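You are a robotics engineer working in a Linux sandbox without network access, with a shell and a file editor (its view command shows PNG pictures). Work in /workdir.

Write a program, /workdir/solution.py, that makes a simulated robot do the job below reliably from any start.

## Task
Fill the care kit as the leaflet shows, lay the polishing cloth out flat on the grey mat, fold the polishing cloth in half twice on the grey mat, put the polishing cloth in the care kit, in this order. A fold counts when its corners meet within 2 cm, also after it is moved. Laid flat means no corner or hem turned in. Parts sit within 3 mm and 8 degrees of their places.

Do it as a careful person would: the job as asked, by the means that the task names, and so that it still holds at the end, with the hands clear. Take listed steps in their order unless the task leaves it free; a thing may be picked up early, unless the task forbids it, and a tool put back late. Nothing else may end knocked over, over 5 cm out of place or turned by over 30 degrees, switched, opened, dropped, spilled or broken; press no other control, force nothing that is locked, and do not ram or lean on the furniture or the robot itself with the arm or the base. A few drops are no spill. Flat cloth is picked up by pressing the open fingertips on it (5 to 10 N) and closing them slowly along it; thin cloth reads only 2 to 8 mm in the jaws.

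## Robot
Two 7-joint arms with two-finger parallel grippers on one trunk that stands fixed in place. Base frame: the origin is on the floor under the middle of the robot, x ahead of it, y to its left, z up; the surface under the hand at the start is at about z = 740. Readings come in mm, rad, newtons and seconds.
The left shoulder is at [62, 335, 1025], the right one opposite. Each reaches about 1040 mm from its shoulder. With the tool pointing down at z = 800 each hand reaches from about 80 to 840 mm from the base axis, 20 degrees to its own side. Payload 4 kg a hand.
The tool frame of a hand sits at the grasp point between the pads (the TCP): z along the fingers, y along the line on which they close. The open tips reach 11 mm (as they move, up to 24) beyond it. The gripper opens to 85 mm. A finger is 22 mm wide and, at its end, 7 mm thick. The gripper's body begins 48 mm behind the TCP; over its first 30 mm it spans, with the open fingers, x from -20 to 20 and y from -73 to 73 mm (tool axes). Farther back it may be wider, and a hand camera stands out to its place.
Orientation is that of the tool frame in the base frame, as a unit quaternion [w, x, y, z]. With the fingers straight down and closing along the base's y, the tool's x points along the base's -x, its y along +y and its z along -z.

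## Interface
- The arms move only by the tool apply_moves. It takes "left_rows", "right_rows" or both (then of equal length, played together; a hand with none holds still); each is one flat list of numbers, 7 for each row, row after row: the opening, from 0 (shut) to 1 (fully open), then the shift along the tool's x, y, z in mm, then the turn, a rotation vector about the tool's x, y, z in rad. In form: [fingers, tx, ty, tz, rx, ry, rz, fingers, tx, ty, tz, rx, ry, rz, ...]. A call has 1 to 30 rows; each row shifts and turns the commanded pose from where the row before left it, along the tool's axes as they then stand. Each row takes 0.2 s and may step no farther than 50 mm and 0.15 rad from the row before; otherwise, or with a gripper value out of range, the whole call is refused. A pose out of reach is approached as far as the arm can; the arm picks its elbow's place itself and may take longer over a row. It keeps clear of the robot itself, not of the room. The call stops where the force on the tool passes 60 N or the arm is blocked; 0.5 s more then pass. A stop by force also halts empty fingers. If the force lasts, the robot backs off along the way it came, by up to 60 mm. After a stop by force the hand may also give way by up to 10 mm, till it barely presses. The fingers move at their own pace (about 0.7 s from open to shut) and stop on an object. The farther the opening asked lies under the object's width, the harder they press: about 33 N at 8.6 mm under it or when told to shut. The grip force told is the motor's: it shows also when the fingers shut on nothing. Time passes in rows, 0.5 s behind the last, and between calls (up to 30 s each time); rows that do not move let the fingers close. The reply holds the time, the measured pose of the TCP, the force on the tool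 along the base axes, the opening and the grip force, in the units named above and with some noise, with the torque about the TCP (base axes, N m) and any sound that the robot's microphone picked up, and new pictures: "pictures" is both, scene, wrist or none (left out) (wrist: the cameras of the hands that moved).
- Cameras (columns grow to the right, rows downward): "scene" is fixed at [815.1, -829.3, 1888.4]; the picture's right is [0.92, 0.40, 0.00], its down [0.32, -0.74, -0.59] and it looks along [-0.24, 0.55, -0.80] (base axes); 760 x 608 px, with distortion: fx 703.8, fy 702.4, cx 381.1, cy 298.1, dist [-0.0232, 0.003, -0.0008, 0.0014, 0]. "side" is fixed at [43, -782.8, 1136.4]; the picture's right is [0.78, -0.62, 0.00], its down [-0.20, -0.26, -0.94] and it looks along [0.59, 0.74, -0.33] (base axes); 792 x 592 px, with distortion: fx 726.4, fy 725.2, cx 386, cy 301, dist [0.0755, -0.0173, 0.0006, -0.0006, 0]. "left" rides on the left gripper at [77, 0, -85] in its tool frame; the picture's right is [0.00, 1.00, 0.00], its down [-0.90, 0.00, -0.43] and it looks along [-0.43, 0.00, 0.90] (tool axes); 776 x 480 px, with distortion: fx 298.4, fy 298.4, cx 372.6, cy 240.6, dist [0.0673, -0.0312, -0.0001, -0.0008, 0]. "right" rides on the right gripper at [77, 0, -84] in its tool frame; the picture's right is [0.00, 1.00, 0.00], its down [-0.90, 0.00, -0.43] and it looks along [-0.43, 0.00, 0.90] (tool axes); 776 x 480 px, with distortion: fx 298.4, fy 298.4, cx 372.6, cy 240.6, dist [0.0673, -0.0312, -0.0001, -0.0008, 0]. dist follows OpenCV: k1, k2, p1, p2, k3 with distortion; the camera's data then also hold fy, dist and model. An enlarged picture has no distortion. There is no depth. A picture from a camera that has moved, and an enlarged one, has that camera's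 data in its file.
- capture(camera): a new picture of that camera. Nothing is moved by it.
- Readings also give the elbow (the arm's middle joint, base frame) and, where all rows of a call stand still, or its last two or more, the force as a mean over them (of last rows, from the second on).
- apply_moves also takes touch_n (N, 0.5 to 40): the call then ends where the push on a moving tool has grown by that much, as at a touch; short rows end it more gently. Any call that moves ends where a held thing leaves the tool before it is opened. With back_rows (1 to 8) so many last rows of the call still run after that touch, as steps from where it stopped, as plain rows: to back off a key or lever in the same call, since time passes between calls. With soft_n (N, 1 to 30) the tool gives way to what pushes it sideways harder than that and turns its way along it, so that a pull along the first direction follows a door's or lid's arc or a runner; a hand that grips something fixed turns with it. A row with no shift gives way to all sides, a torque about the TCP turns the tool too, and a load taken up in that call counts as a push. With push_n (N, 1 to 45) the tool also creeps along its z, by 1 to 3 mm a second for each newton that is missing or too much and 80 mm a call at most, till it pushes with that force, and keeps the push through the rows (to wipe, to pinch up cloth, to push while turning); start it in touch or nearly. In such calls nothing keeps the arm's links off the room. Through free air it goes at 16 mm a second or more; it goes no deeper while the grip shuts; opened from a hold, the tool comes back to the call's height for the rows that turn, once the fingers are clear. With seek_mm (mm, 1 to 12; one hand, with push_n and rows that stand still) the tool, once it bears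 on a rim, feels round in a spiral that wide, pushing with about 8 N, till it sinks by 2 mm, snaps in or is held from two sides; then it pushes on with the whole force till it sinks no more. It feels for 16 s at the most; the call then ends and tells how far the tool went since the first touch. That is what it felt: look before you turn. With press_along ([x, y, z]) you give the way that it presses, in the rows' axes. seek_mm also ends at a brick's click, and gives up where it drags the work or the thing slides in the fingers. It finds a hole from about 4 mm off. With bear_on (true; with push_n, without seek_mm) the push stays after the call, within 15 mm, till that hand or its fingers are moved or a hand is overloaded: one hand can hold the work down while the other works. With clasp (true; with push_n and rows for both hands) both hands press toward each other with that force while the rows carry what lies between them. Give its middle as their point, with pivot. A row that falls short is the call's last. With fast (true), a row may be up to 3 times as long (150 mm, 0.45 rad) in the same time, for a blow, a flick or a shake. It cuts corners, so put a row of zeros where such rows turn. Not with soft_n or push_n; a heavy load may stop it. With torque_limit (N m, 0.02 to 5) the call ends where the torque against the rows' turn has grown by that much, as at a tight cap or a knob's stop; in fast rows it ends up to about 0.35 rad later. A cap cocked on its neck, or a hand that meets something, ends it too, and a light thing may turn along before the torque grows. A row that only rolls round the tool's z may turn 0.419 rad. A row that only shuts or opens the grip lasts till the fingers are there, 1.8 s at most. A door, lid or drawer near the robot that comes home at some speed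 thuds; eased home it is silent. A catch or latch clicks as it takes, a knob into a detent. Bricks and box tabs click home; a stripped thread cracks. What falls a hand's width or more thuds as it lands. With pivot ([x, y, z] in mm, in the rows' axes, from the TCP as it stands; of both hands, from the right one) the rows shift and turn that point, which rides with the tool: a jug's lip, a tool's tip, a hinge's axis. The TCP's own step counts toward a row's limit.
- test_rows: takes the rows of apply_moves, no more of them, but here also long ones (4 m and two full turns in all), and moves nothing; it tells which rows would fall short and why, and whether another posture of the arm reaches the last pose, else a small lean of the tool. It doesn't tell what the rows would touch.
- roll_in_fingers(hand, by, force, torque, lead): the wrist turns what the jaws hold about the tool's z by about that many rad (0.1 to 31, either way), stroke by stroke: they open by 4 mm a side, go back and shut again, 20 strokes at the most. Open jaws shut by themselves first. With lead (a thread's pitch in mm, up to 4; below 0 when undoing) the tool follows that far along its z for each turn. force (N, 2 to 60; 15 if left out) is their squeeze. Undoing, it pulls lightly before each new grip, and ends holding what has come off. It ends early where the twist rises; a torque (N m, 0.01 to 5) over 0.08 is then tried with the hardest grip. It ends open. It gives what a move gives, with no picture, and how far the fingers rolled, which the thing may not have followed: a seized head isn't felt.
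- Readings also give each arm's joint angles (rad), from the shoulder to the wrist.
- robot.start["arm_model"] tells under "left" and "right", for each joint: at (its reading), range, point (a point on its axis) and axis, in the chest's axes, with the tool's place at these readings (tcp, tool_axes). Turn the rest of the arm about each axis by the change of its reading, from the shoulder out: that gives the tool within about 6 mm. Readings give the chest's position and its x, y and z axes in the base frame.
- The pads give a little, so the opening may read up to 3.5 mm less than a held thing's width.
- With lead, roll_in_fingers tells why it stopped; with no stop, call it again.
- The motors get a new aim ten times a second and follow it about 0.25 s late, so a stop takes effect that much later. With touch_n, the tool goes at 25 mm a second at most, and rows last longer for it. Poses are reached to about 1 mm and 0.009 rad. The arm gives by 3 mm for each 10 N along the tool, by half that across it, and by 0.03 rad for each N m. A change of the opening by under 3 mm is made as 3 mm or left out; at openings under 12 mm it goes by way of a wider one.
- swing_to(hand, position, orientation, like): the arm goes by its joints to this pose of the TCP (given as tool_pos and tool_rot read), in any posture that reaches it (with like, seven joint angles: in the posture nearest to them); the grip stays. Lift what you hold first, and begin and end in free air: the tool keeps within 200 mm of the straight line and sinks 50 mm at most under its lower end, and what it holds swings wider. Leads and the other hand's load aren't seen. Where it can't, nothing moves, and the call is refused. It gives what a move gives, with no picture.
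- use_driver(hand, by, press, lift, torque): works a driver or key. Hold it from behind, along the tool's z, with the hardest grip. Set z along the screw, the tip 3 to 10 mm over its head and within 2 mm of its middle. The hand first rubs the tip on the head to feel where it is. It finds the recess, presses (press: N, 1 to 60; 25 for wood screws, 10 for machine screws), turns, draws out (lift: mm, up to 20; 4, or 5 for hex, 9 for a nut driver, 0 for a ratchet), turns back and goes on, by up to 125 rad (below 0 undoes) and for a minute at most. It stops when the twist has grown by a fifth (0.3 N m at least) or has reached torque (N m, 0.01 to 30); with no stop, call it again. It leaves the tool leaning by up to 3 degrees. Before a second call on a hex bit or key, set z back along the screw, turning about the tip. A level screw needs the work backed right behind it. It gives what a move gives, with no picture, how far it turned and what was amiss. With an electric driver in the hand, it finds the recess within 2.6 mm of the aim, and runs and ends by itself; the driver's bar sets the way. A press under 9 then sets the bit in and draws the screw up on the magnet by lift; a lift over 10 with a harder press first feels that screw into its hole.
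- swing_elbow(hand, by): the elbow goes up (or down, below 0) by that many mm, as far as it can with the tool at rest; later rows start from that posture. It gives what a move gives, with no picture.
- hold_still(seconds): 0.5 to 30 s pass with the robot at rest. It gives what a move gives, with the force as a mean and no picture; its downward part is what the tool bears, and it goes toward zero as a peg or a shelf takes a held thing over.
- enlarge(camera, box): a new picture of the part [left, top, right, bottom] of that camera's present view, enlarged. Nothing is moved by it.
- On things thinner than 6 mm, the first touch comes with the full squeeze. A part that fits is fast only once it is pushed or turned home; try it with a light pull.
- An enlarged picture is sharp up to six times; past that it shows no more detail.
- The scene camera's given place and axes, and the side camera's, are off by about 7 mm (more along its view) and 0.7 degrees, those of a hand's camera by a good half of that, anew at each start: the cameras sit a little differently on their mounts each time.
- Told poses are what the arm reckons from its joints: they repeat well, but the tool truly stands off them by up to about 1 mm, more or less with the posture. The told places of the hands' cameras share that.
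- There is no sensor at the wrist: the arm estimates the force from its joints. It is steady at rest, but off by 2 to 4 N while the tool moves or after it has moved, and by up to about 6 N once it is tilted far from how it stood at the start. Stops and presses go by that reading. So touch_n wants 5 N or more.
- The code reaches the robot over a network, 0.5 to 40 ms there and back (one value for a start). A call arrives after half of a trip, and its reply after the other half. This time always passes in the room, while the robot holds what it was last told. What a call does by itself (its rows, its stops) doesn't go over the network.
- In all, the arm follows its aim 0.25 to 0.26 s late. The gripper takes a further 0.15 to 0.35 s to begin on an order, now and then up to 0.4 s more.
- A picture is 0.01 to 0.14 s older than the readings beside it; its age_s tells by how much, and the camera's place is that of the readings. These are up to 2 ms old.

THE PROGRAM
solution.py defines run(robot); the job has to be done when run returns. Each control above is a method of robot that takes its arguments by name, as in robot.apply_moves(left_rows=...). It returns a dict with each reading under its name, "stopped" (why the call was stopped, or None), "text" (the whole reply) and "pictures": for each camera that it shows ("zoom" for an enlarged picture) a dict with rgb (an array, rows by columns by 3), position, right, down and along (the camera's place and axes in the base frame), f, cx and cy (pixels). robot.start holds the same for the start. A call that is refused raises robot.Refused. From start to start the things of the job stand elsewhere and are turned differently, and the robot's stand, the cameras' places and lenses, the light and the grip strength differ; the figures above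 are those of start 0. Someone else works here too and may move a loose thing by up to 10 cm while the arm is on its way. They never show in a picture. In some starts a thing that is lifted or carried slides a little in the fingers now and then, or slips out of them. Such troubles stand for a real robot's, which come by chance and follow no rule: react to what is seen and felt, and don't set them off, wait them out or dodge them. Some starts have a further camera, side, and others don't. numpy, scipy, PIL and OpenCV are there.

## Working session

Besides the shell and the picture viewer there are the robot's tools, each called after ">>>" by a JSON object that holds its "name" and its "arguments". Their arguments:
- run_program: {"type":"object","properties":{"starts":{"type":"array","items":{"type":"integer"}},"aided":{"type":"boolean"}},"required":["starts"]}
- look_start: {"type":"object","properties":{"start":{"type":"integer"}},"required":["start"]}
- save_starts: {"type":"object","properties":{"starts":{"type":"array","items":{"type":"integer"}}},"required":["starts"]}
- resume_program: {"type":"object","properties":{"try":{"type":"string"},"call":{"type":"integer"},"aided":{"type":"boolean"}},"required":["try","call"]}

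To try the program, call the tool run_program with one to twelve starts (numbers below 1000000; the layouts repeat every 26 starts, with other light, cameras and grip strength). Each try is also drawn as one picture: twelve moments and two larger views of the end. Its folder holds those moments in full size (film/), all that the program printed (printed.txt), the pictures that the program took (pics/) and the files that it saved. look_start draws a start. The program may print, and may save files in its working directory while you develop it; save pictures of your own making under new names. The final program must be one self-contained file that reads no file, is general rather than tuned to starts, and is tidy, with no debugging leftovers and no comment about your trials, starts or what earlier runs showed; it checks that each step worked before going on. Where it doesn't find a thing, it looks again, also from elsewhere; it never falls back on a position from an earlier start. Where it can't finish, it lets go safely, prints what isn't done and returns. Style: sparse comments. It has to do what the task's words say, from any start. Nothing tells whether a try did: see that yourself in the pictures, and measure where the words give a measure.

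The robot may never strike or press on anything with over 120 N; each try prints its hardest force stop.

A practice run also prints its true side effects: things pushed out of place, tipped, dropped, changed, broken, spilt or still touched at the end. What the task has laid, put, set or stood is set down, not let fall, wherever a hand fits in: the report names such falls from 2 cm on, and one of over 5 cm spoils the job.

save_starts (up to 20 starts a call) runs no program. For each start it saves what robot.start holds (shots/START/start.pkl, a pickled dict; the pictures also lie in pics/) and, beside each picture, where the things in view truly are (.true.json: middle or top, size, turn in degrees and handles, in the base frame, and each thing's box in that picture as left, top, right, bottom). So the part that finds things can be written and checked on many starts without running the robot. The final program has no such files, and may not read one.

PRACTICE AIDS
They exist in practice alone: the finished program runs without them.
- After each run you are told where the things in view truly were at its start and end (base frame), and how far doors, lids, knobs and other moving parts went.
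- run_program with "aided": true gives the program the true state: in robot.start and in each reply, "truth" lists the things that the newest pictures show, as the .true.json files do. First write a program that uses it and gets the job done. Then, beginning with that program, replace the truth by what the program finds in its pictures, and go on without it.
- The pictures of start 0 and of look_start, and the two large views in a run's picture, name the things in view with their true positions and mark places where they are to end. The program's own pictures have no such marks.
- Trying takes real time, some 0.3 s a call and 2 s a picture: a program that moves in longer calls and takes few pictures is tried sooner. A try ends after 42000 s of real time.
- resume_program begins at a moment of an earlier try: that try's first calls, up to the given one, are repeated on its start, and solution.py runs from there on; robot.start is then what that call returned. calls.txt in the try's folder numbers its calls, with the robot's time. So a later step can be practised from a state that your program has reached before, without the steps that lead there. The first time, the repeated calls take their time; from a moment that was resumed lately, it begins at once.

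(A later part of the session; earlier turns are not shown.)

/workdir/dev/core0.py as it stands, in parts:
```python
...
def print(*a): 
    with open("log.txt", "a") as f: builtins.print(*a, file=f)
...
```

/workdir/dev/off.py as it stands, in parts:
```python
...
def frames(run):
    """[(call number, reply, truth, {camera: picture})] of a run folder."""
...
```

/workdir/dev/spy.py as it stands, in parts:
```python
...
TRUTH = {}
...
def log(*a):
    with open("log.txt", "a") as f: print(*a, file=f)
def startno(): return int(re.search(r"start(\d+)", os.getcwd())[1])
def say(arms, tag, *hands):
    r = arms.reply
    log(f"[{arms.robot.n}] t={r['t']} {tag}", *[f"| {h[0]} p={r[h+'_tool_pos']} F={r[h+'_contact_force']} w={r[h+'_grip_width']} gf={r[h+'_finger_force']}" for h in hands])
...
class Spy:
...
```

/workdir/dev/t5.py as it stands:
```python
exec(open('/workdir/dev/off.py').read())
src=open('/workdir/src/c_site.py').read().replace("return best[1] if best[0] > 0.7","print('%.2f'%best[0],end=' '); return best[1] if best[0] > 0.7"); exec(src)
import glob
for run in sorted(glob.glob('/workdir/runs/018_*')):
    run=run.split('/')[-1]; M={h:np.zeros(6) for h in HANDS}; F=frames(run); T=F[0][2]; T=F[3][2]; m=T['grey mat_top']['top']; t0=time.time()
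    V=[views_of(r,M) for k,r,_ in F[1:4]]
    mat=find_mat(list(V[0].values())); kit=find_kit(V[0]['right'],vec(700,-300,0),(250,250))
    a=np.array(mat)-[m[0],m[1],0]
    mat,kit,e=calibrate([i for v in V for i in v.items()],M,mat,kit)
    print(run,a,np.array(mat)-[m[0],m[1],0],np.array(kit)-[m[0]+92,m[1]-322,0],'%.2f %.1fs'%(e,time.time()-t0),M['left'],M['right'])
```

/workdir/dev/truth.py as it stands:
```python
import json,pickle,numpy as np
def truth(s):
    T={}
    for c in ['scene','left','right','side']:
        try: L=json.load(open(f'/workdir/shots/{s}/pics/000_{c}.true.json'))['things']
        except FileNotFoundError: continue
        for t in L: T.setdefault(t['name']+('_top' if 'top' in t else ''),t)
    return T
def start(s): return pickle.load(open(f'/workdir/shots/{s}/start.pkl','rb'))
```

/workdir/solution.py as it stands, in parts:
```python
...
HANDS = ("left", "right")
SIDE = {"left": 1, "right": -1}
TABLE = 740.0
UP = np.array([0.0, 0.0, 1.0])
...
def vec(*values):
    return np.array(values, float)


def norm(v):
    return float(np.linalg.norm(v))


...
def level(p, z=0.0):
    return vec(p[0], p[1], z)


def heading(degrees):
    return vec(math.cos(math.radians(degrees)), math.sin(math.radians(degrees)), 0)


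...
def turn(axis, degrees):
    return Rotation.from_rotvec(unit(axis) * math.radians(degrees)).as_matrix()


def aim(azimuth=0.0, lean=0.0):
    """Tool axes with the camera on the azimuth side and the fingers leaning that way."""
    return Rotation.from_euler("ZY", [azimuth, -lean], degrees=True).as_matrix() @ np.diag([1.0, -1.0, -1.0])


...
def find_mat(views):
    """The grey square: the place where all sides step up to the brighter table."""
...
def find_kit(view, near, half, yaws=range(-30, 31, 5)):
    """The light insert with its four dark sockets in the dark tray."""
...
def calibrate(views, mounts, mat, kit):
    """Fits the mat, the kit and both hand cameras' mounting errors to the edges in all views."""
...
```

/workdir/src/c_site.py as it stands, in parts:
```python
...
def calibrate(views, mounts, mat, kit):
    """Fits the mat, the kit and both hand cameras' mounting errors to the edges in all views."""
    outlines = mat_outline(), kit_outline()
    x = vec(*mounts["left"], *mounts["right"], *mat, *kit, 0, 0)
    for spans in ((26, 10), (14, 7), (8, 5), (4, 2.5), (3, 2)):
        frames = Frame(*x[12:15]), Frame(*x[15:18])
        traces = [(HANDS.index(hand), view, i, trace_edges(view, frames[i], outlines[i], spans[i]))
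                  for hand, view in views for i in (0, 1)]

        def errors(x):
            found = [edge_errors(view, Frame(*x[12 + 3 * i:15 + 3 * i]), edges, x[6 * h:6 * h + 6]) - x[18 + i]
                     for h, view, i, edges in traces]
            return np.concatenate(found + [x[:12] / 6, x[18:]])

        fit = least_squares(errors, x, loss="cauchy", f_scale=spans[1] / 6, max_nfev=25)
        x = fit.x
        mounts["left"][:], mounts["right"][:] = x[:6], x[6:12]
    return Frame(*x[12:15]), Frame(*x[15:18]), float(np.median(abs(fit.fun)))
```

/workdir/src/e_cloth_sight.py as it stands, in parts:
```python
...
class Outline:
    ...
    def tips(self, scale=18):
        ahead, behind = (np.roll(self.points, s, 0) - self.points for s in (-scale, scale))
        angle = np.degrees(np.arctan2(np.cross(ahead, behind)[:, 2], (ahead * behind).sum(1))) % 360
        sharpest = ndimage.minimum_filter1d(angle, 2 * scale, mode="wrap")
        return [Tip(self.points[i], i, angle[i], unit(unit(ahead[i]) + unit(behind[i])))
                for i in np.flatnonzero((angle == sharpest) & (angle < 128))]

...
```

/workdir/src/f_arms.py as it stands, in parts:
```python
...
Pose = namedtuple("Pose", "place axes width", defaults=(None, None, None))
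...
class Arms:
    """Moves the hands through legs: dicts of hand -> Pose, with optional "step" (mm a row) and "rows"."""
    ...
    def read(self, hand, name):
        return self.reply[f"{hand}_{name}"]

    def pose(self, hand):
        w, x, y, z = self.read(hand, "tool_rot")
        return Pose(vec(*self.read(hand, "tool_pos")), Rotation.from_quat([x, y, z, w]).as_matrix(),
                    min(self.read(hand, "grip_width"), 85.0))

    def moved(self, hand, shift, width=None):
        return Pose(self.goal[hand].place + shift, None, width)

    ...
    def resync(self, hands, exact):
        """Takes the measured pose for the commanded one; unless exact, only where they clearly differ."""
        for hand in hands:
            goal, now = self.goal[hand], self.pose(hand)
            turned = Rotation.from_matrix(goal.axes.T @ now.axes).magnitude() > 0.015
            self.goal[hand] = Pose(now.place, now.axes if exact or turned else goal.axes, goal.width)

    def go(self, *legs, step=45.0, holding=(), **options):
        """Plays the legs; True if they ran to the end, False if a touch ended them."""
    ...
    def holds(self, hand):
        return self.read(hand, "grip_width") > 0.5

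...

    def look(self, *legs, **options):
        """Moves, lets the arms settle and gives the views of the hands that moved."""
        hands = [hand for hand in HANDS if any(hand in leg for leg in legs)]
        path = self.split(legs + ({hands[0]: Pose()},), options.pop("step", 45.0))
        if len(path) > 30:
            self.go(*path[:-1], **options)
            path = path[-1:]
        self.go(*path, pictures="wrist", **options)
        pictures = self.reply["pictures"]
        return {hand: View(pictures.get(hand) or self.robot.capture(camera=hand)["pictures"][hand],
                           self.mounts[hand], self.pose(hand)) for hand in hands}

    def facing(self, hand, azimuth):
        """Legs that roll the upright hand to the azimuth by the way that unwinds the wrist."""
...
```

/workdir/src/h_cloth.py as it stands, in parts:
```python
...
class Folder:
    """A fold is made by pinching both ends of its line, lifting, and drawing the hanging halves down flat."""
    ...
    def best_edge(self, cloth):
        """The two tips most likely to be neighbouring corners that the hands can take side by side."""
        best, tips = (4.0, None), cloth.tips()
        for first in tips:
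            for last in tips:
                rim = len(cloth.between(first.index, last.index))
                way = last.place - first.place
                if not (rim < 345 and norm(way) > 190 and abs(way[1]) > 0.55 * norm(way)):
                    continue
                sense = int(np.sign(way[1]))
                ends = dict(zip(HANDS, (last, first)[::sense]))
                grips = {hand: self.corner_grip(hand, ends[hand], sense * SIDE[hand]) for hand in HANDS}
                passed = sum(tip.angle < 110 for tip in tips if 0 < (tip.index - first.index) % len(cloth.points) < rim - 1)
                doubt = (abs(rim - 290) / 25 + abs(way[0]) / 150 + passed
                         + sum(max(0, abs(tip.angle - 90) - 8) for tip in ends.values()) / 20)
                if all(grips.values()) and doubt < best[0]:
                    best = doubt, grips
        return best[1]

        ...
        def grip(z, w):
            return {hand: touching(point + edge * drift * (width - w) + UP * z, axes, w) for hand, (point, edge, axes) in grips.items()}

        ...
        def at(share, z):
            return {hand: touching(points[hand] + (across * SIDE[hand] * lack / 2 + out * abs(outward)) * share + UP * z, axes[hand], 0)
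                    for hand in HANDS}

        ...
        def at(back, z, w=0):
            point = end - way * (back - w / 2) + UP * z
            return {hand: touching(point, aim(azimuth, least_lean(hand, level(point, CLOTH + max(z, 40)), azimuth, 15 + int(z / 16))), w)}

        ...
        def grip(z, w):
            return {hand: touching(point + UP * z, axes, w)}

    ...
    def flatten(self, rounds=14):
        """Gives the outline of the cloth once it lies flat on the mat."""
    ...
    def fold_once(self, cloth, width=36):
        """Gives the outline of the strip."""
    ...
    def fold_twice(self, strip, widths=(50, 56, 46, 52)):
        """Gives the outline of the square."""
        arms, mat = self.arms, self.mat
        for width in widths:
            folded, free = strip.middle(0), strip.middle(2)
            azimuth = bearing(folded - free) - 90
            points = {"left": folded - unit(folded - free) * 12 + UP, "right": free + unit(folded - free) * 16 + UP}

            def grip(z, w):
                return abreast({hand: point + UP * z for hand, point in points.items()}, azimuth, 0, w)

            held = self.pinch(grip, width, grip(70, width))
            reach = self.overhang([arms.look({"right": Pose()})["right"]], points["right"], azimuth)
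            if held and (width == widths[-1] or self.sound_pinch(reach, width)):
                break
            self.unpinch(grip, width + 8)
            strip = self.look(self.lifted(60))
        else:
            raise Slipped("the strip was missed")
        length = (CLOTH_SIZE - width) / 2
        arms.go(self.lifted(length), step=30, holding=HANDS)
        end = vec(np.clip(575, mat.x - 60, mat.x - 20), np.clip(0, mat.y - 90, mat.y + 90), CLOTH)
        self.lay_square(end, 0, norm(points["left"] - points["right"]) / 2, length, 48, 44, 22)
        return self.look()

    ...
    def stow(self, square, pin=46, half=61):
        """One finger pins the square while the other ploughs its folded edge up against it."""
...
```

```bash
cd /workdir && python3 - <<'E'
p='src/c_site.py'; s=open(p).read()
s=s.replace("[x[:12] / 6, x[18:]]","[x[:12] / 6, x[18:]]")
s=s.replace("edges, x[6 * h:6 * h + 6]) - x[18 + i]","edges, x[6 * h:6 * h + 6]) - x[18 + i] * (spans[0] < 5)")
s=s.replace('f_scale=spans[1] / 6, max_nfev=25','f_scale=spans[0] / 9, max_nfev=30')
open(p,'w').write(s)
E
cd dev && python3 t5.py
```

```text
1.32 018_start0 [1. 0. 0.] [-1.12 -0.43 -0.07] [-1.68  1.02 -0.09] 0.13 2.1s [-0.05  2.71 -3.72  0.64  1.07  0.65] [-2.59  3.08 -2.07  0.37  0.69  0.67]
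1.71 018_start1 [1. 2. 0.] [ 0.3 -1.2 -0. ] [-0.09 -0.42 -0.02] 0.12 1.8s [-2.3   1.49  3.43  1.44  3.11  1.4 ] [ 0.12  1.01  2.46 -1.65  0.12 -0.27]
1.46 018_start11 [3. 0. 0.] [ 0.35  0.03 -0.32] [-1.31  0.09 -0.22] 0.13 1.9s [ 1.73  0.72  4.03 -0.46  0.8   0.96] [-0.45 -0.72 -4.06  1.78 -0.31 -1.18]
1.16 018_start14 [-1. -2.  0.] [ 2.78 -0.88 -0.32] [ 0.13 -0.5  -0.28] 0.11 1.7s [ 3.82 -6.24 -1.65 -2.31  1.85  1.17] [ 4.96 -1.24 -7.32 -0.65 -0.64  2.25]
1.36 018_start19 [-1. -2.  0.] [ 0.15 -0.88 -0.02] [-0.42 -0.02  0.07] 0.10 1.8s [-0.76  0.45 -0.92 -0.41 -0.42  1.47] [-0.53 -1.19 -3.53 -0.78  1.88 -0.65]
1.41 018_start2 [-1. -6.  0.] [ 0.14 -0.52  0.02] [-0.29  0.54  0.08] 0.10 1.8s [-3.74  0.42 -4.64  1.49  1.06 -1.42] [ -1.42   0.21 -11.8   -2.85   0.94   0.82]
1.26 018_start3 [  5. -18.   0.] [ 0.07  0.34 -0.08] [-0.33 -0.21 -0.05] 0.12 1.8s [0.03 2.74 0.64 0.79 2.94 1.21] [ -2.03   3.16 -12.42   0.31  -2.08  -0.65]
1.32 018_start5 [1. 8. 0.] [ 0.21  0.09 -0.09] [-0.59  1.12 -0.04] 0.11 1.7s [ 2.98  0.26 -1.36  0.06  0.46 -1.08] [ 1.44 -0.04  6.9  -1.61  1.15  2.19]
1.43 018_start6 [1. 2. 0.] [ 1.03  0.98 -0.16] [ 0.25  0.64 -0.11] 0.15 1.7s [-3.06 -1.26  5.57  1.23  2.22  1.33] [-0.34  4.3  -9.89  0.    2.05  2.2 ]
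1.25 018_start7 [3. 0. 0.] [0.99 0.62 0.06] [1.03 0.59 0.09] 0.12 1.9s [ 0.45  2.61  9.25 -0.58  0.06 -1.44] [-1.25  0.13  1.98 -2.6   2.53  1.91]
```

```bash
cd /workdir && python3 - <<'E'
p='src/f_arms.py'; s=open(p).read()
s=s.replace('''    def look(self, *legs, **options):
        """Moves, lets the arms settle and gives the views of the hands that moved."""''','''    def look(self, *legs, free=True, **options):
        """Moves, lets the arms settle and gives the views of the hands that moved."""''')
s=s.replace('''        pictures = self.reply["pictures"]
''','''        self.resync([hand for hand in hands if free and norm(self.pose(hand).place - self.goal[hand].place) > 2], False)
        pictures = self.reply["pictures"]
''')
open(p,'w').write(s)
p='src/h_cloth.py'; s=open(p).read()
s=s.replace('''arms.look({"right": Pose()})["right"]], points''','''arms.look({"right": Pose()}, free=False)["right"]], points''')
open(p,'w').write(s)
E
cat > dev/w0.py <<'E'
def ints(a): return np.round(a).astype(int).tolist()
def tc():
    c = TRUTH['polishing cloth']; return np.array(c['own_corners'], float), c
def cloth_truth():
    C, c = tc(); P = C[:, :2]
    return f"T {ints(P)} open={c['lies_open']} top={c['top_z']:.0f} max={max(norm(a - b) for a in P for b in P):.0f}"
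def traced(cls, name, after=None):
    old = getattr(cls, name)
    def new(self, *a, **k):
        if after is None: log(f"[{self.arms.robot.n}] t={self.arms.reply['t']} {name}")
        r = old(self, *a, **k)
        if after: after(self, r, *a, **k)
        return r
    setattr(cls, name, new)
def widths(arms): return ' '.join(f"{h[0]}={arms.read(h, 'grip_width')}/{arms.read(h, 'finger_force'):.0f}" for h in HANDS)
def seen(self, o, *a, **k): log(f"  [{self.arms.robot.n}] see A={o.area:.3f} L={ints(o.lengths)} tips={[int(t.angle) for t in o.tips()]}", cloth_truth())
for name in ('spread', 'tug', 'shake_out', 'put_down', 'fold_once', 'fold_twice', 'stow', 'flatten'): traced(Folder, name)
traced(Folder, 'look', seen); traced(Folder, 'stow', seen)
traced(Folder, 'pinch', lambda self, r, grip, width, *a, **k: log('   pinch', width, widths(self.arms)))
def over(self, r, views, point, az):
    d = (tc()[0] - point) @ heading(az); log('   overhang', ints(r), 'true far up/low', ints(d[[2, 3]]), 'near up/low', ints(-d[[1, 0]]))
traced(Folder, 'overhang', over)
def survey(arms):
    arms.go({h: Pose(level(arms.goal[h].place, TABLE + 320)) for h in HANDS}, *({**a, **b} for a, b in zip(*(arms.facing(h, 0) for h in HANDS))))
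    views = arms.look({h: Pose(vec(480, SIDE[h] * 230, TABLE + 340), aim(0, 32), 85) for h in HANDS})
    mat = find_mat(list(views.values())); kit = find_kit(views["right"], vec(700, -300, 0), (250, 250)); views = list(views.items())
    for az, y in ((-60, 40), (60, -20)):
        views += arms.look({"right": Pose(kit.at(-110, y, TABLE + 150), aim(az, 25)), "left": Pose(mat.at(-110, 200 + az, TABLE + 230), aim(-az, 25))}).items()
    mat, kit, e = calibrate(views, arms.mounts, mat, kit); log('cal', ints(mat), TRUTH['grey mat_top']['top'], arms.mounts)
    return mat, kit
E
cat > dev/w1.py <<'E'
_pinch = Folder.pinch
def pinch(self, grip, width, *a, **k):
    _pinch(self, grip, width, *a, **k); arms = self.arms
    for i in range(2):
        bad = [h for h in grip(0, 0) if arms.read(h, 'grip_width') > 5.5]
        if not bad: break
        m = (startno() + i) % 3
        def g(z, w, roll=0): return {h: p._replace(axes=p.axes @ turn(UP, roll)) for h, p in grip(z, w).items() if h in bad}
        if m == 0: arms.go(g(-2, 15), g(-2, 15), g(-2, 0), g(-2, 0))
        if m == 1: arms.go(g(3, 0), g(3, 14), g(3, 14), g(3, 0), g(3, 0))
        if m == 2: arms.go(g(3, 0), g(3, 0, 14), g(3, 0, -14), g(3, 0), g(3, 0))
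        log('   unjam', m, widths(arms))
    return all(arms.holds(h) for h in grip(0, 0))
Folder.pinch = pinch
def run(robot):
    robot = Spy(robot); arms = Arms(robot); mat, kit = survey(arms); f = Folder(arms, mat, kit); mode = startno() % 2
    f.chance = np.random.default_rng(startno())
    try:
        strip = f.fold_once(f.flatten(4))
        if mode: strip = f.fold_once(f.flatten(5))
        f.stow(f.fold_twice(strip))
        if not mode: f.flatten(6)
    except Trouble as e:
        log('TROUBLE', repr(e)); say(arms, 'trouble', *HANDS); arms.go({h: Pose() for h in HANDS}, pictures='both')
E
cat src/[a-h]_*.py dev/spy.py dev/w0.py dev/w1.py > solution.py && python3 -c "import ast;ast.parse(open('solution.py').read())" && python3 -m pyflakes solution.py 2>/dev/null | head
cat > dev/fake.py <<'E'
"""Kinematic stand-in for the robot, to catch plain bugs before a run."""
import sys,os,pickle,numpy as np
from scipy.spatial.transform import Rotation as R
sys.path.insert(0,'/workdir/dev')
class Fake:
    class Refused(Exception): pass
    def __init__(s,start):
        s.start=start; s.r=dict(start); s.rows=0; s.calls=0; s.script=[]
    def apply_moves(s,left_rows=None,right_rows=None,**k):
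        r=dict(s.r); s.calls+=1
        if left_rows and right_rows: assert len(left_rows)==len(right_rows)
        for h,rows in(('left',left_rows),('right',right_rows)):
            if not rows: continue
            rows=np.array(rows).reshape(-1,7); assert 1<=len(rows)<=30 and np.isfinite(rows).all(); n=len(rows)
            p=np.array(r[h+'_tool_pos']); q=r[h+'_tool_rot']; A=R.from_quat([*q[1:],q[0]])
            for w in rows:
                assert np.linalg.norm(w[1:4])<=50 and np.linalg.norm(w[4:])<=.15
                p=p+A.apply(w[1:4]); A=A*R.from_rotvec(w[4:])
            q=A.as_quat(); r[h+'_tool_pos']=p.tolist(); r[h+'_tool_rot']=[q[3],*q[:3]]; r[h+'_grip_width']=max(2.4,w[0]*85)
        r['t']=round(r['t']+n*.2+.5,1); r['stopped']=None; r['text']=''; r['pictures']={}
        if k.get('pictures'): r['pictures']=s.script.pop(0) if s.script else s.last
        if r['pictures']: s.last=r['pictures']
        s.r=r; return r
E
cat > dev/t7.py <<'E'
exec(open('/workdir/dev/off.py').read())
from fake import Fake
from truth import start
os.makedirs('/tmp/start0',exist_ok=True); os.chdir('/tmp/start0'); open('log.txt','w')
F={k:(r,T) for k,r,T in frames('018_start0')}
def pics(k): return {c:{**p,'rgb':np.array(Image.open(p['file']).convert('RGB'))} for c,p in F[k][0]['pictures'].items()}
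exec(open('/workdir/solution.py').read()); TRUTH.update(F[5][1])
class View(View):
    def hide_hand(self,*a): pass
rb=Fake(start(0)); rb.script=[pics(k) for k in (2,3,4,5,14,16,16,22,22,22,22,22,22,22,22,31,39,22,22,31,5)]
run(rb); print(open('log.txt').read())
E
cd dev && python3 t7.py 2>&1 | cut -c1-150 | tail -60
```

```text
cal [614, -60, 0] [615.0, -60.0, 740.0] {'left': array([ 0.6,  2.7, -4.7,  0.5,  0.6,  0.6]), 'right': array([-2.6,  3. , -2.1,  0.2,  0.7,  0.5])}
[4] t=13.2 flatten
  [5] see A=0.419 L=[343, 53, 298, 147] tips=[71, 122, 82, 87, 98] T [[506, -50], [457, -130], [724, -157], [728, 84]] open=0.44 top=772 max=345
[5] t=15.5 spread
   pinch 38 l=2.4/0 r=2.4/0
  [22] see A=0.925 L=[283, 293, 293, 282] tips=[89, 109, 89, 97] T [[506, -50], [457, -130], [724, -157], [728, 84]] open=0.44 top=772 max=345
[22] t=44.6 tug
  [24] see A=0.953 L=[292, 291, 298, 295] tips=[89, 103, 82, 98] T [[506, -50], [457, -130], [724, -157], [728, 84]] open=0.44 top=772 max=345
[24] t=51.6 tug
  [26] see A=0.953 L=[292, 291, 298, 295] tips=[89, 103, 82, 98] T [[506, -50], [457, -130], [724, -157], [728, 84]] open=0.44 top=772 max=345
[26] t=57.4 fold_once
   pinch 36 l=2.4/0 r=2.4/0
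  [32] see A=0.475 L=[295, 140, 302, 145] tips=[74, 114, 113, 104, 84] T [[506, -50], [457, -130], [724, -157], [728, 84]] open=0.44 top=772 max=345
[32] t=72.8 fold_twice
   pinch 50 l=2.4/0 r=2.4/0
   overhang [152, 151] true far up/low [84, 155] near up/low [165, 95]
  [37] see A=0.475 L=[295, 140, 302, 145] tips=[74, 114, 113, 104, 84] T [[506, -50], [457, -130], [724, -157], [728, 84]] open=0.44 top=772 max=345
   pinch 56 l=2.4/0 r=2.4/0
   overhang [152, 151] true far up/low [84, 155] near up/low [165, 95]
  [42] see A=0.475 L=[295, 140, 302, 145] tips=[74, 114, 113, 104, 84] T [[506, -50], [457, -130], [724, -157], [728, 84]] open=0.44 top=772 max=345
   pinch 46 l=2.4/0 r=2.4/0
   overhang [152, 151] true far up/low [84, 155] near up/low [165, 95]
  [47] see A=0.475 L=[295, 140, 302, 145] tips=[74, 114, 113, 104, 84] T [[506, -50], [457, -130], [724, -157], [728, 84]] open=0.44 top=772 max=345
   pinch 52 l=2.4/0 r=2.4/0
   overhang [152, 151] true far up/low [84, 155] near up/low [165, 95]
  [55] see A=0.248 L=[148, 143, 140, 143] tips=[104, 83, 126] T [[506, -50], [457, -130], [724, -157], [728, 84]] open=0.44 top=772 max=345
[55] t=135.5 stow
   pinch 60 l=2.4/0 r=2.4/0
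  [63] see A=0.253 L=[151, 152, 145, 149] tips=[95, 105, 87, 114] T [[506, -50], [457, -130], [724, -157], [728, 84]] open=0.44 top=772 max=345
[63] t=157.3 flatten
  [64] see A=0.475 L=[295, 140, 302, 145] tips=[74, 114, 113, 104, 84] T [[506, -50], [457, -130], [724, -157], [728, 84]] open=0.44 top=772 max=345
[64] t=159.6 shake_out
   pinch 31 l=2.4/0 r=85.0/0
  [72] see A=0.475 L=[295, 140, 302, 145] tips=[74, 114, 113, 104, 84] T [[506, -50], [457, -130], [724, -157], [728, 84]] open=0.44 top=772 max=345
[72] t=182.4 shake_out
   pinch 35 l=85.0/0 r=2.4/0
  [80] see A=0.248 L=[148, 143, 140, 143] tips=[104, 83, 126] T [[506, -50], [457, -130], [724, -157], [728, 84]] open=0.44 top=772 max=345
[80] t=205.8 spread
   pinch 38 l=2.4/0 r=2.4/0
  [102] see A=0.419 L=[343, 53, 298, 147] tips=[71, 122, 82, 87, 98] T [[506, -50], [457, -130], [724, -157], [728, 84]] open=0.44 top=772 max=345
[102] t=241.6 spread
   pinch 38 l=2.4/0 r=2.4/0
  [119] see A=0.419 L=[343, 53, 298, 147] tips=[71, 122, 82, 87, 98] T [[506, -50], [457, -130], [724, -157], [728, 84]] open=0.44 top=772 max=345
[119] t=270.7 shake_out
   pinch 38 l=85.0/0 r=2.4/0
  [127] see A=0.419 L=[343, 53, 298, 147] tips=[71, 122, 82, 87, 98] T [[506, -50], [457, -130], [724, -157], [728, 84]] open=0.44 top=772 max=345
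[127] t=292.3 spread
   pinch 38 l=2.4/0 r=2.4/0
  [144] see A=0.419 L=[343, 53, 298, 147] tips=[71, 122, 82, 87, 98] T [[506, -50], [457, -130], [724, -157], [728, 84]] open=0.44 top=772 max=345
TROUBLE Trouble('the cloth would not lie flat')
[144] t=321.4 trouble | l p=[493.67734260515755, 49.66507294727817, 1000.0] F=[0.0, 0.0, 0.0] w=85.0 gf=0.0 | r p=[493.5033180479879, -170.33485822419
```

```bash
cd /workdir && python3 - <<'E'
p='src/h_cloth.py'; s=open(p).read()
s=s.replace("doubt = (abs(rim - 290) / 25 + abs(way[0]) / 150 + passed\n","doubt = (abs(rim - 290) / 25 + max(0, rim - norm(way) - 45) / 15 + abs(way[0]) / 150 + passed\n")
open(p,'w').write(s)
E
cat src/[a-h]_*.py dev/spy.py dev/w0.py dev/w1.py > solution.py
```

```text
(no output)
```

>>> {"name": "run_program", "arguments": {"starts": [104,106,108,118,120,112,105,111,115,119,123,107], "aided": true}}

```text
start 104: the program ran to its end; ended at 123 s after 46 calls; force stops 0; side effects: none; picture: runs/020_start104/film.png
truly, at the start (base frame, mm): link tube middle [605.0, 358.0, 769.0], turned -48.0 degrees; cleaner bottle middle [671.0, 206.0, 776.0], turned 177.0 degrees; polish tin middle [589.0, 259.0, 754.0], turned 154.0 degrees; black loupe middle [766.0, 289.0, 757.0], turned -10.0 degrees; polishing cloth middle [627.0, -71.0, 748.0], its own corners [[506.0, -50.0, 741.0], [457.0, -130.0, 749.0], [724.0, -157.0, 741.0], [728.0, 84.0, 742.0]], 44% lying open; grey mat top [615.0, -60.0, 740.0], turned -90.0 degrees; care kit top [557.0, -382.0, 745.0], turned -90.0 degrees; care kit middle [595.0, -382.0, 753.0], turned -90.0 degrees; care kit leaflet middle [884.0, -69.0, 873.0], turned -89.0 degrees
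truly, at the end (base frame, mm): link tube middle [605.0, 358.0, 769.0], turned -48.0 degrees; cleaner bottle middle [671.0, 206.0, 776.0], turned 177.0 degrees; polish tin middle [589.0, 259.0, 754.0], turned 154.0 degrees; black loupe middle [766.0, 289.0, 757.0], turned -10.0 degrees; polishing cloth middle [657.0, -53.0, 742.0], its own corners [[702.0, 79.0, 752.0], [704.0, -194.0, 743.0], [513.0, -185.0, 743.0], [542.0, 105.0, 743.0]], 81% lying open; grey mat top [615.0, -60.0, 740.0], turned -90.0 degrees; care kit top [557.0, -382.0, 745.0], turned -90.0 degrees; care kit middle [595.0, -382.0, 753.0], turned -90.0 degrees; care kit leaflet middle [884.0, -69.0, 873.0], turned -89.0 degrees

start 106: the program ran to its end; ended at 376 s after 117 calls; force stops 0; side effects: none; picture: runs/020_start106/film.png
truly, at the start (base frame, mm): link tube middle [605.0, 343.0, 769.0], turned -121.0 degrees; cleaner bottle middle [523.0, 251.0, 776.0], turned -161.0 degrees; polish tin middle [660.0, 263.0, 754.0], turned 72.0 degrees; black loupe middle [743.0, 316.0, 757.0], turned -96.0 degrees; polishing cloth middle [665.0, 26.0, 748.0], its own corners [[545.0, 4.0, 741.0], [524.0, -85.0, 748.0], [785.0, -22.0, 741.0], [710.0, 206.0, 742.0]], 44% lying open; grey mat top [665.0, -10.0, 740.0], turned -90.0 degrees; care kit top [607.0, -332.0, 745.0], turned -90.0 degrees; care kit middle [645.0, -332.0, 753.0], turned -90.0 degrees
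truly, at the end (base frame, mm): link tube middle [605.0, 343.0, 769.0], turned -121.0 degrees; cleaner bottle middle [523.0, 251.0, 776.0], turned -161.0 degrees; polish tin middle [660.0, 263.0, 754.0], turned 72.0 degrees; black loupe middle [743.0, 316.0, 757.0], turned -96.0 degrees; polishing cloth middle [650.0, -2.0, 750.0], its own corners [[768.0, -147.0, 748.0], [661.0, 19.0, 741.0], [568.0, 107.0, 757.0], [567.0, -37.0, 742.0]], 37% lying open; grey mat top [665.0, -10.0, 740.0], turned -90.0 degrees; care kit top [607.0, -332.0, 745.0], turned -90.0 degrees; care kit middle [645.0, -332.0, 753.0], turned -90.0 degrees

start 108: the program ran to its end; ended at 318 s after 111 calls; force stops 0; side effects: none; picture: runs/020_start108/film.png
truly, at the start (base frame, mm): link tube middle [554.0, 398.0, 769.0], turned 162.0 degrees; cleaner bottle middle [542.0, 258.0, 776.0], turned -160.0 degrees; polish tin middle [718.0, 300.0, 754.0], turned -124.0 degrees; black loupe middle [609.0, 278.0, 757.0], turned -77.0 degrees; polishing cloth middle [602.0, 53.0, 748.0], its own corners [[488.0, 96.0, 741.0], [424.0, 30.0, 749.0], [683.0, -49.0, 741.0], [736.0, 184.0, 742.0]], 45% lying open; grey mat top [615.0, 40.0, 740.0], turned -90.0 degrees; care kit top [557.0, -282.0, 745.0], turned -90.0 degrees; care kit middle [595.0, -282.0, 753.0], turned -90.0 degrees
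truly, at the end (base frame, mm): link tube middle [554.0, 398.0, 769.0], turned 162.0 degrees; cleaner bottle middle [542.0, 258.0, 776.0], turned -160.0 degrees; polish tin middle [718.0, 300.0, 754.0], turned -124.0 degrees; black loupe middle [609.0, 278.0, 757.0], turned -77.0 degrees; polishing cloth middle [656.0, 83.0, 752.0], its own corners [[606.0, 99.0, 741.0], [662.0, 182.0, 745.0], [608.0, -28.0, 750.0], [588.0, 2.0, 741.0]], 31% lying open; grey mat top [615.0, 40.0, 740.0], turned -90.0 degrees; care kit top [557.0, -282.0, 745.0], turned -90.0 degrees; care kit middle [595.0, -282.0, 753.0], turned -90.0 degrees

start 118: the program ran to its end; ended at 332 s after 100 calls; force stops 0; side effects: none; picture: runs/020_start118/film.png
truly, at the start (base frame, mm): link tube middle [388.0, 343.0, 769.0], turned 60.0 degrees; cleaner bottle middle [617.0, 380.0, 776.0], turned 22.0 degrees; polish tin middle [444.0, 495.0, 754.0], turned 142.0 degrees; black loupe middle [621.0, 303.0, 757.0], turned -77.0 degrees; polishing cloth middle [592.0, 107.0, 748.0], its own corners [[471.0, 107.0, 741.0], [433.0, 33.0, 742.0], [697.0, 27.0, 742.0], [673.0, 272.0, 743.0]], 44% lying open; grey mat top [565.0, 90.0, 740.0], turned -90.0 degrees; care kit top [507.0, -232.0, 745.0], turned -90.0 degrees; care kit middle [545.0, -232.0, 753.0], turned -90.0 degrees
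truly, at the end (base frame, mm): link tube middle [388.0, 343.0, 769.0], turned 60.0 degrees; cleaner bottle middle [617.0, 380.0, 776.0], turned 22.0 degrees; polish tin middle [444.0, 495.0, 754.0], turned 142.0 degrees; black loupe middle [621.0, 303.0, 757.0], turned -77.0 degrees; polishing cloth middle [611.0, 62.0, 752.0], its own corners [[533.0, 132.0, 741.0], [620.0, 57.0, 743.0], [724.0, -8.0, 745.0], [670.0, 59.0, 740.0]], 29% lying open; grey mat top [565.0, 90.0, 740.0], turned -90.0 degrees; care kit top [507.0, -232.0, 745.0], turned -90.0 degrees; care kit middle [545.0, -232.0, 753.0], turned -90.0 degrees; care kit leaflet middle [842.0, -79.0, 873.0], turned -93.0 degrees

start 120: the program ran to its end; ended at 413 s after 121 calls; force stops 0; side effects: none; picture: runs/020_start120/film.png
truly, at the start (base frame, mm): link tube middle [608.0, 262.0, 769.0], turned 83.0 degrees; cleaner bottle middle [705.0, 413.0, 776.0], turned 171.0 degrees; polish tin middle [504.0, 251.0, 754.0], turned 30.0 degrees; black loupe middle [573.0, 346.0, 757.0], turned 3.0 degrees; polishing cloth middle [562.0, -26.0, 748.0], its own corners [[443.0, 3.0, 741.0], [388.0, -70.0, 747.0], [653.0, -121.0, 741.0], [676.0, 119.0, 742.0]], 44% lying open; grey mat top [565.0, -10.0, 740.0], turned -90.0 degrees; care kit top [507.0, -332.0, 745.0], turned -90.0 degrees; care kit middle [545.0, -332.0, 753.0], turned -90.0 degrees
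truly, at the end (base frame, mm): link tube middle [608.0, 262.0, 769.0], turned 83.0 degrees; cleaner bottle middle [705.0, 413.0, 776.0], turned 171.0 degrees; polish tin middle [504.0, 251.0, 754.0], turned 30.0 degrees; black loupe middle [573.0, 346.0, 757.0], turned 3.0 degrees; polishing cloth middle [641.0, 7.0, 748.0], its own corners [[638.0, -149.0, 748.0], [500.0, -75.0, 742.0], [633.0, 110.0, 761.0], [606.0, 93.0, 742.0]], 44% lying open; grey mat top [565.0, -10.0, 740.0], turned -90.0 degrees; care kit top [507.0, -332.0, 745.0], turned -90.0 degrees; care kit middle [545.0, -332.0, 753.0], turned -90.0 degrees; care kit leaflet middle [845.0, -88.0, 873.0], turned -94.0 degrees

start 112: the program ran to its end; ended at 130 s after 50 calls; force stops 0; side effects: none; picture: runs/020_start112/film.png
truly, at the start (base frame, mm): link tube middle [545.0, 432.0, 769.0], turned 167.0 degrees; cleaner bottle middle [523.0, 307.0, 776.0], turned 12.0 degrees; polish tin middle [677.0, 376.0, 754.0], turned -81.0 degrees; black loupe middle [703.0, 288.0, 757.0], turned 141.0 degrees; polishing cloth middle [634.0, 41.0, 747.0], its own corners [[513.0, 56.0, 741.0], [465.0, -18.0, 743.0], [734.0, -42.0, 741.0], [734.0, 198.0, 742.0]], 44% lying open; grey mat top [665.0, 40.0, 740.0], turned -90.0 degrees; care kit top [607.0, -282.0, 745.0], turned -90.0 degrees; care kit middle [645.0, -282.0, 753.0], turned -90.0 degrees
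truly, at the end (base frame, mm): link tube middle [545.0, 432.0, 769.0], turned 167.0 degrees; cleaner bottle middle [523.0, 307.0, 776.0], turned 12.0 degrees; polish tin middle [677.0, 376.0, 754.0], turned -81.0 degrees; black loupe middle [703.0, 288.0, 757.0], turned 141.0 degrees; polishing cloth middle [735.0, 68.0, 746.0], its own corners [[682.0, 109.0, 742.0], [796.0, -92.0, 744.0], [603.0, -5.0, 741.0], [692.0, 209.0, 760.0]], 51% lying open; grey mat top [665.0, 40.0, 740.0], turned -90.0 degrees; care kit top [607.0, -282.0, 745.0], turned -90.0 degrees; care kit middle [645.0, -282.0, 753.0], turned -90.0 degrees; care kit leaflet middle [921.0, 1.0, 873.0], turned -92.0 degrees

start 105: the program ran to its end; ended at 236 s after 73 calls; force stops 0; side effects: none; picture: runs/020_start105/film.png
truly, at the start (base frame, mm): link tube middle [663.0, 289.0, 769.0], turned 45.0 degrees; cleaner bottle middle [741.0, 306.0, 776.0], turned 0.0 degrees; polish tin middle [769.0, 427.0, 754.0], turned 79.0 degrees; black loupe middle [667.0, 229.0, 757.0], turned 131.0 degrees; polishing cloth middle [710.0, -27.0, 748.0], its own corners [[600.0, 24.0, 741.0], [531.0, -37.0, 748.0], [783.0, -134.0, 741.0], [853.0, 94.0, 741.0]], 44% lying open; grey mat top [715.0, -10.0, 740.0], turned -90.0 degrees; care kit top [657.0, -332.0, 745.0], turned -90.0 degrees; care kit middle [695.0, -332.0, 753.0], turned -90.0 degrees
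truly, at the end (base frame, mm): link tube middle [663.0, 289.0, 769.0], turned 45.0 degrees; cleaner bottle middle [741.0, 306.0, 776.0], turned 0.0 degrees; polish tin middle [769.0, 427.0, 754.0], turned 79.0 degrees; black loupe middle [667.0, 229.0, 757.0], turned 131.0 degrees; polishing cloth middle [762.0, 9.0, 746.0], its own corners [[809.0, -147.0, 741.0], [623.0, -96.0, 771.0], [682.0, 166.0, 741.0], [819.0, 128.0, 751.0]], 67% lying open; grey mat top [715.0, -10.0, 740.0], turned -90.0 degrees; care kit top [657.0, -332.0, 745.0], turned -90.0 degrees; care kit middle [695.0, -332.0, 753.0], turned -90.0 degrees

start 111: the program ran to its end; ended at 238 s after 72 calls; force stops 0; side effects: none; picture: runs/020_start111/film.png
truly, at the start (base frame, mm): link tube middle [719.0, 203.0, 769.0], turned 174.0 degrees; cleaner bottle middle [400.0, 178.0, 776.0], turned 180.0 degrees; polish tin middle [541.0, 337.0, 754.0], turned -51.0 degrees; black loupe middle [557.0, 218.0, 757.0], turned 67.0 degrees; polishing cloth middle [546.0, -59.0, 748.0], its own corners [[426.0, -30.0, 741.0], [374.0, -103.0, 742.0], [635.0, -151.0, 741.0], [660.0, 88.0, 742.0]], 44% lying open; grey mat top [565.0, -60.0, 740.0], turned -90.0 degrees; care kit top [507.0, -382.0, 745.0], turned -90.0 degrees; care kit middle [545.0, -382.0, 753.0], turned -90.0 degrees; care kit leaflet middle [848.0, -254.0, 873.0], turned -87.0 degrees
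truly, at the end (base frame, mm): link tube middle [719.0, 203.0, 769.0], turned 174.0 degrees; cleaner bottle middle [400.0, 178.0, 776.0], turned 180.0 degrees; polish tin middle [541.0, 337.0, 754.0], turned -51.0 degrees; black loupe middle [557.0, 218.0, 757.0], turned 67.0 degrees; polishing cloth middle [652.0, -51.0, 745.0], its own corners [[592.0, 93.0, 741.0], [604.0, 91.0, 742.0], [540.0, -153.0, 751.0], [621.0, -199.0, 752.0]], 49% lying open; grey mat top [565.0, -60.0, 740.0], turned -90.0 degrees; care kit top [507.0, -382.0, 745.0], turned -90.0 degrees; care kit middle [545.0, -382.0, 753.0], turned -90.0 degrees; care kit leaflet middle [848.0, -254.0, 873.0], turned -87.0 degrees

start 115: the program ran to its end; ended at 225 s after 83 calls; force stops 0; side effects: none; picture: runs/020_start115/film.png
truly, at the start (base frame, mm): link tube middle [680.0, 305.0, 769.0], turned 121.0 degrees; cleaner bottle middle [550.0, 344.0, 776.0], turned -97.0 degrees; polish tin middle [574.0, 265.0, 754.0], turned -179.0 degrees; black loupe middle [710.0, 255.0, 757.0], turned -129.0 degrees; polishing cloth middle [709.0, 42.0, 748.0], its own corners [[589.0, 17.0, 741.0], [571.0, -70.0, 742.0], [826.0, -7.0, 741.0], [750.0, 224.0, 742.0]], 44% lying open; grey mat top [665.0, 40.0, 740.0], turned -90.0 degrees; care kit top [607.0, -282.0, 745.0], turned -90.0 degrees; care kit middle [645.0, -282.0, 753.0], turned -90.0 degrees
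truly, at the end (base frame, mm): link tube middle [680.0, 305.0, 769.0], turned 121.0 degrees; cleaner bottle middle [550.0, 344.0, 776.0], turned -97.0 degrees; polish tin middle [574.0, 265.0, 754.0], turned -179.0 degrees; black loupe middle [710.0, 255.0, 757.0], turned -129.0 degrees; polishing cloth middle [628.0, 38.0, 747.0], its own corners [[791.0, -91.0, 741.0], [647.0, 140.0, 741.0], [517.0, 183.0, 741.0], [586.0, 49.0, 740.0]], 41% lying open; grey mat top [665.0, 40.0, 740.0], turned -90.0 degrees; care kit top [607.0, -282.0, 745.0], turned -90.0 degrees; care kit middle [645.0, -282.0, 753.0], turned -90.0 degrees

start 119: the program ran to its end; ended at 240 s after 73 calls; force stops 0; side effects: none; picture: runs/020_start119/film.png
truly, at the start (base frame, mm): link tube middle [622.0, 295.0, 769.0], turned -102.0 degrees; cleaner bottle middle [617.0, 244.0, 776.0], turned 176.0 degrees; polish tin middle [752.0, 318.0, 754.0], turned -35.0 degrees; black loupe middle [493.0, 286.0, 757.0], turned -165.0 degrees; polishing cloth middle [561.0, 19.0, 748.0], its own corners [[441.0, 35.0, 741.0], [395.0, -40.0, 742.0], [659.0, -67.0, 741.0], [658.0, 176.0, 742.0]], 45% lying open; grey mat top [565.0, -10.0, 740.0], turned -90.0 degrees; care kit top [507.0, -332.0, 745.0], turned -90.0 degrees; care kit middle [545.0, -332.0, 753.0], turned -90.0 degrees
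truly, at the end (base frame, mm): link tube middle [622.0, 295.0, 769.0], turned -102.0 degrees; cleaner bottle middle [617.0, 244.0, 776.0], turned 176.0 degrees; polish tin middle [752.0, 318.0, 754.0], turned -35.0 degrees; black loupe middle [493.0, 286.0, 757.0], turned -165.0 degrees; polishing cloth middle [589.0, 16.0, 749.0], its own corners [[603.0, -31.0, 741.0], [597.0, 78.0, 754.0], [464.0, -41.0, 747.0], [497.0, -65.0, 741.0]], 35% lying open; grey mat top [565.0, -10.0, 740.0], turned -90.0 degrees; care kit top [507.0, -332.0, 745.0], turned -90.0 degrees; care kit middle [545.0, -332.0, 753.0], turned -90.0 degrees

start 123: the program ran to its end; ended at 133 s after 48 calls; force stops 0; side effects: none; picture: runs/020_start123/film.png
truly, at the start (base frame, mm): link tube middle [679.0, 488.0, 769.0], turned -84.0 degrees; cleaner bottle middle [479.0, 480.0, 776.0], turned 174.0 degrees; polish tin middle [702.0, 409.0, 754.0], turned 132.0 degrees; black loupe middle [498.0, 306.0, 757.0], turned 138.0 degrees; polishing cloth middle [687.0, 155.0, 747.0], its own corners [[565.0, 168.0, 741.0], [521.0, 91.0, 744.0], [788.0, 74.0, 741.0], [782.0, 315.0, 742.0]], 44% lying open; grey mat top [665.0, 90.0, 740.0], turned -90.0 degrees; care kit top [607.0, -232.0, 745.0], turned -90.0 degrees; care kit middle [645.0, -232.0, 753.0], turned -90.0 degrees
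truly, at the end (base frame, mm): link tube middle [679.0, 488.0, 769.0], turned -84.0 degrees; cleaner bottle middle [479.0, 480.0, 776.0], turned 174.0 degrees; polish tin middle [702.0, 409.0, 754.0], turned 132.0 degrees; black loupe middle [498.0, 306.0, 757.0], turned 138.0 degrees; polishing cloth middle [765.0, 98.0, 748.0], its own corners [[791.0, 245.0, 743.0], [690.0, 47.0, 740.0], [775.0, -50.0, 749.0], [725.0, 134.0, 748.0]], 39% lying open; grey mat top [665.0, 90.0, 740.0], turned -90.0 degrees; care kit top [607.0, -232.0, 745.0], turned -90.0 degrees; care kit middle [645.0, -232.0, 753.0], turned -90.0 degrees; care kit leaflet middle [953.0, 16.0, 873.0], turned -93.0 degrees

start 107: the program ran to its end; ended at 256 s after 88 calls; force stops 0; side effects: none; picture: runs/020_start107/film.png
truly, at the start (base frame, mm): link tube middle [771.0, 270.0, 769.0], turned -60.0 degrees; cleaner bottle middle [721.0, 241.0, 776.0], turned 149.0 degrees; polish tin middle [671.0, 306.0, 754.0], turned 82.0 degrees; black loupe middle [607.0, 369.0, 757.0], turned 38.0 degrees; polishing cloth middle [703.0, 17.0, 748.0], its own corners [[582.0, 40.0, 741.0], [531.0, -36.0, 749.0], [797.0, -73.0, 741.0], [809.0, 169.0, 742.0]], 44% lying open; grey mat top [715.0, -10.0, 740.0], turned -90.0 degrees; care kit top [657.0, -332.0, 745.0], turned -90.0 degrees
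truly, at the end (base frame, mm): link tube middle [771.0, 270.0, 769.0], turned -60.0 degrees; cleaner bottle middle [721.0, 241.0, 776.0], turned 149.0 degrees; polish tin middle [671.0, 306.0, 754.0], turned 82.0 degrees; black loupe middle [607.0, 369.0, 757.0], turned 38.0 degrees; polishing cloth middle [821.0, -13.0, 745.0], its own corners [[797.0, 129.0, 752.0], [805.0, 114.0, 752.0], [832.0, -157.0, 746.0], [806.0, -137.0, 758.0]], 30% lying open; grey mat top [715.0, -10.0, 740.0], turned -90.0 degrees; care kit top [657.0, -332.0, 745.0], turned -90.0 degrees; care kit middle [695.0, -332.0, 753.0], turned -90.0 degrees; care kit leaflet middle [976.0, 6.0, 873.0], turned -91.0 degrees
```

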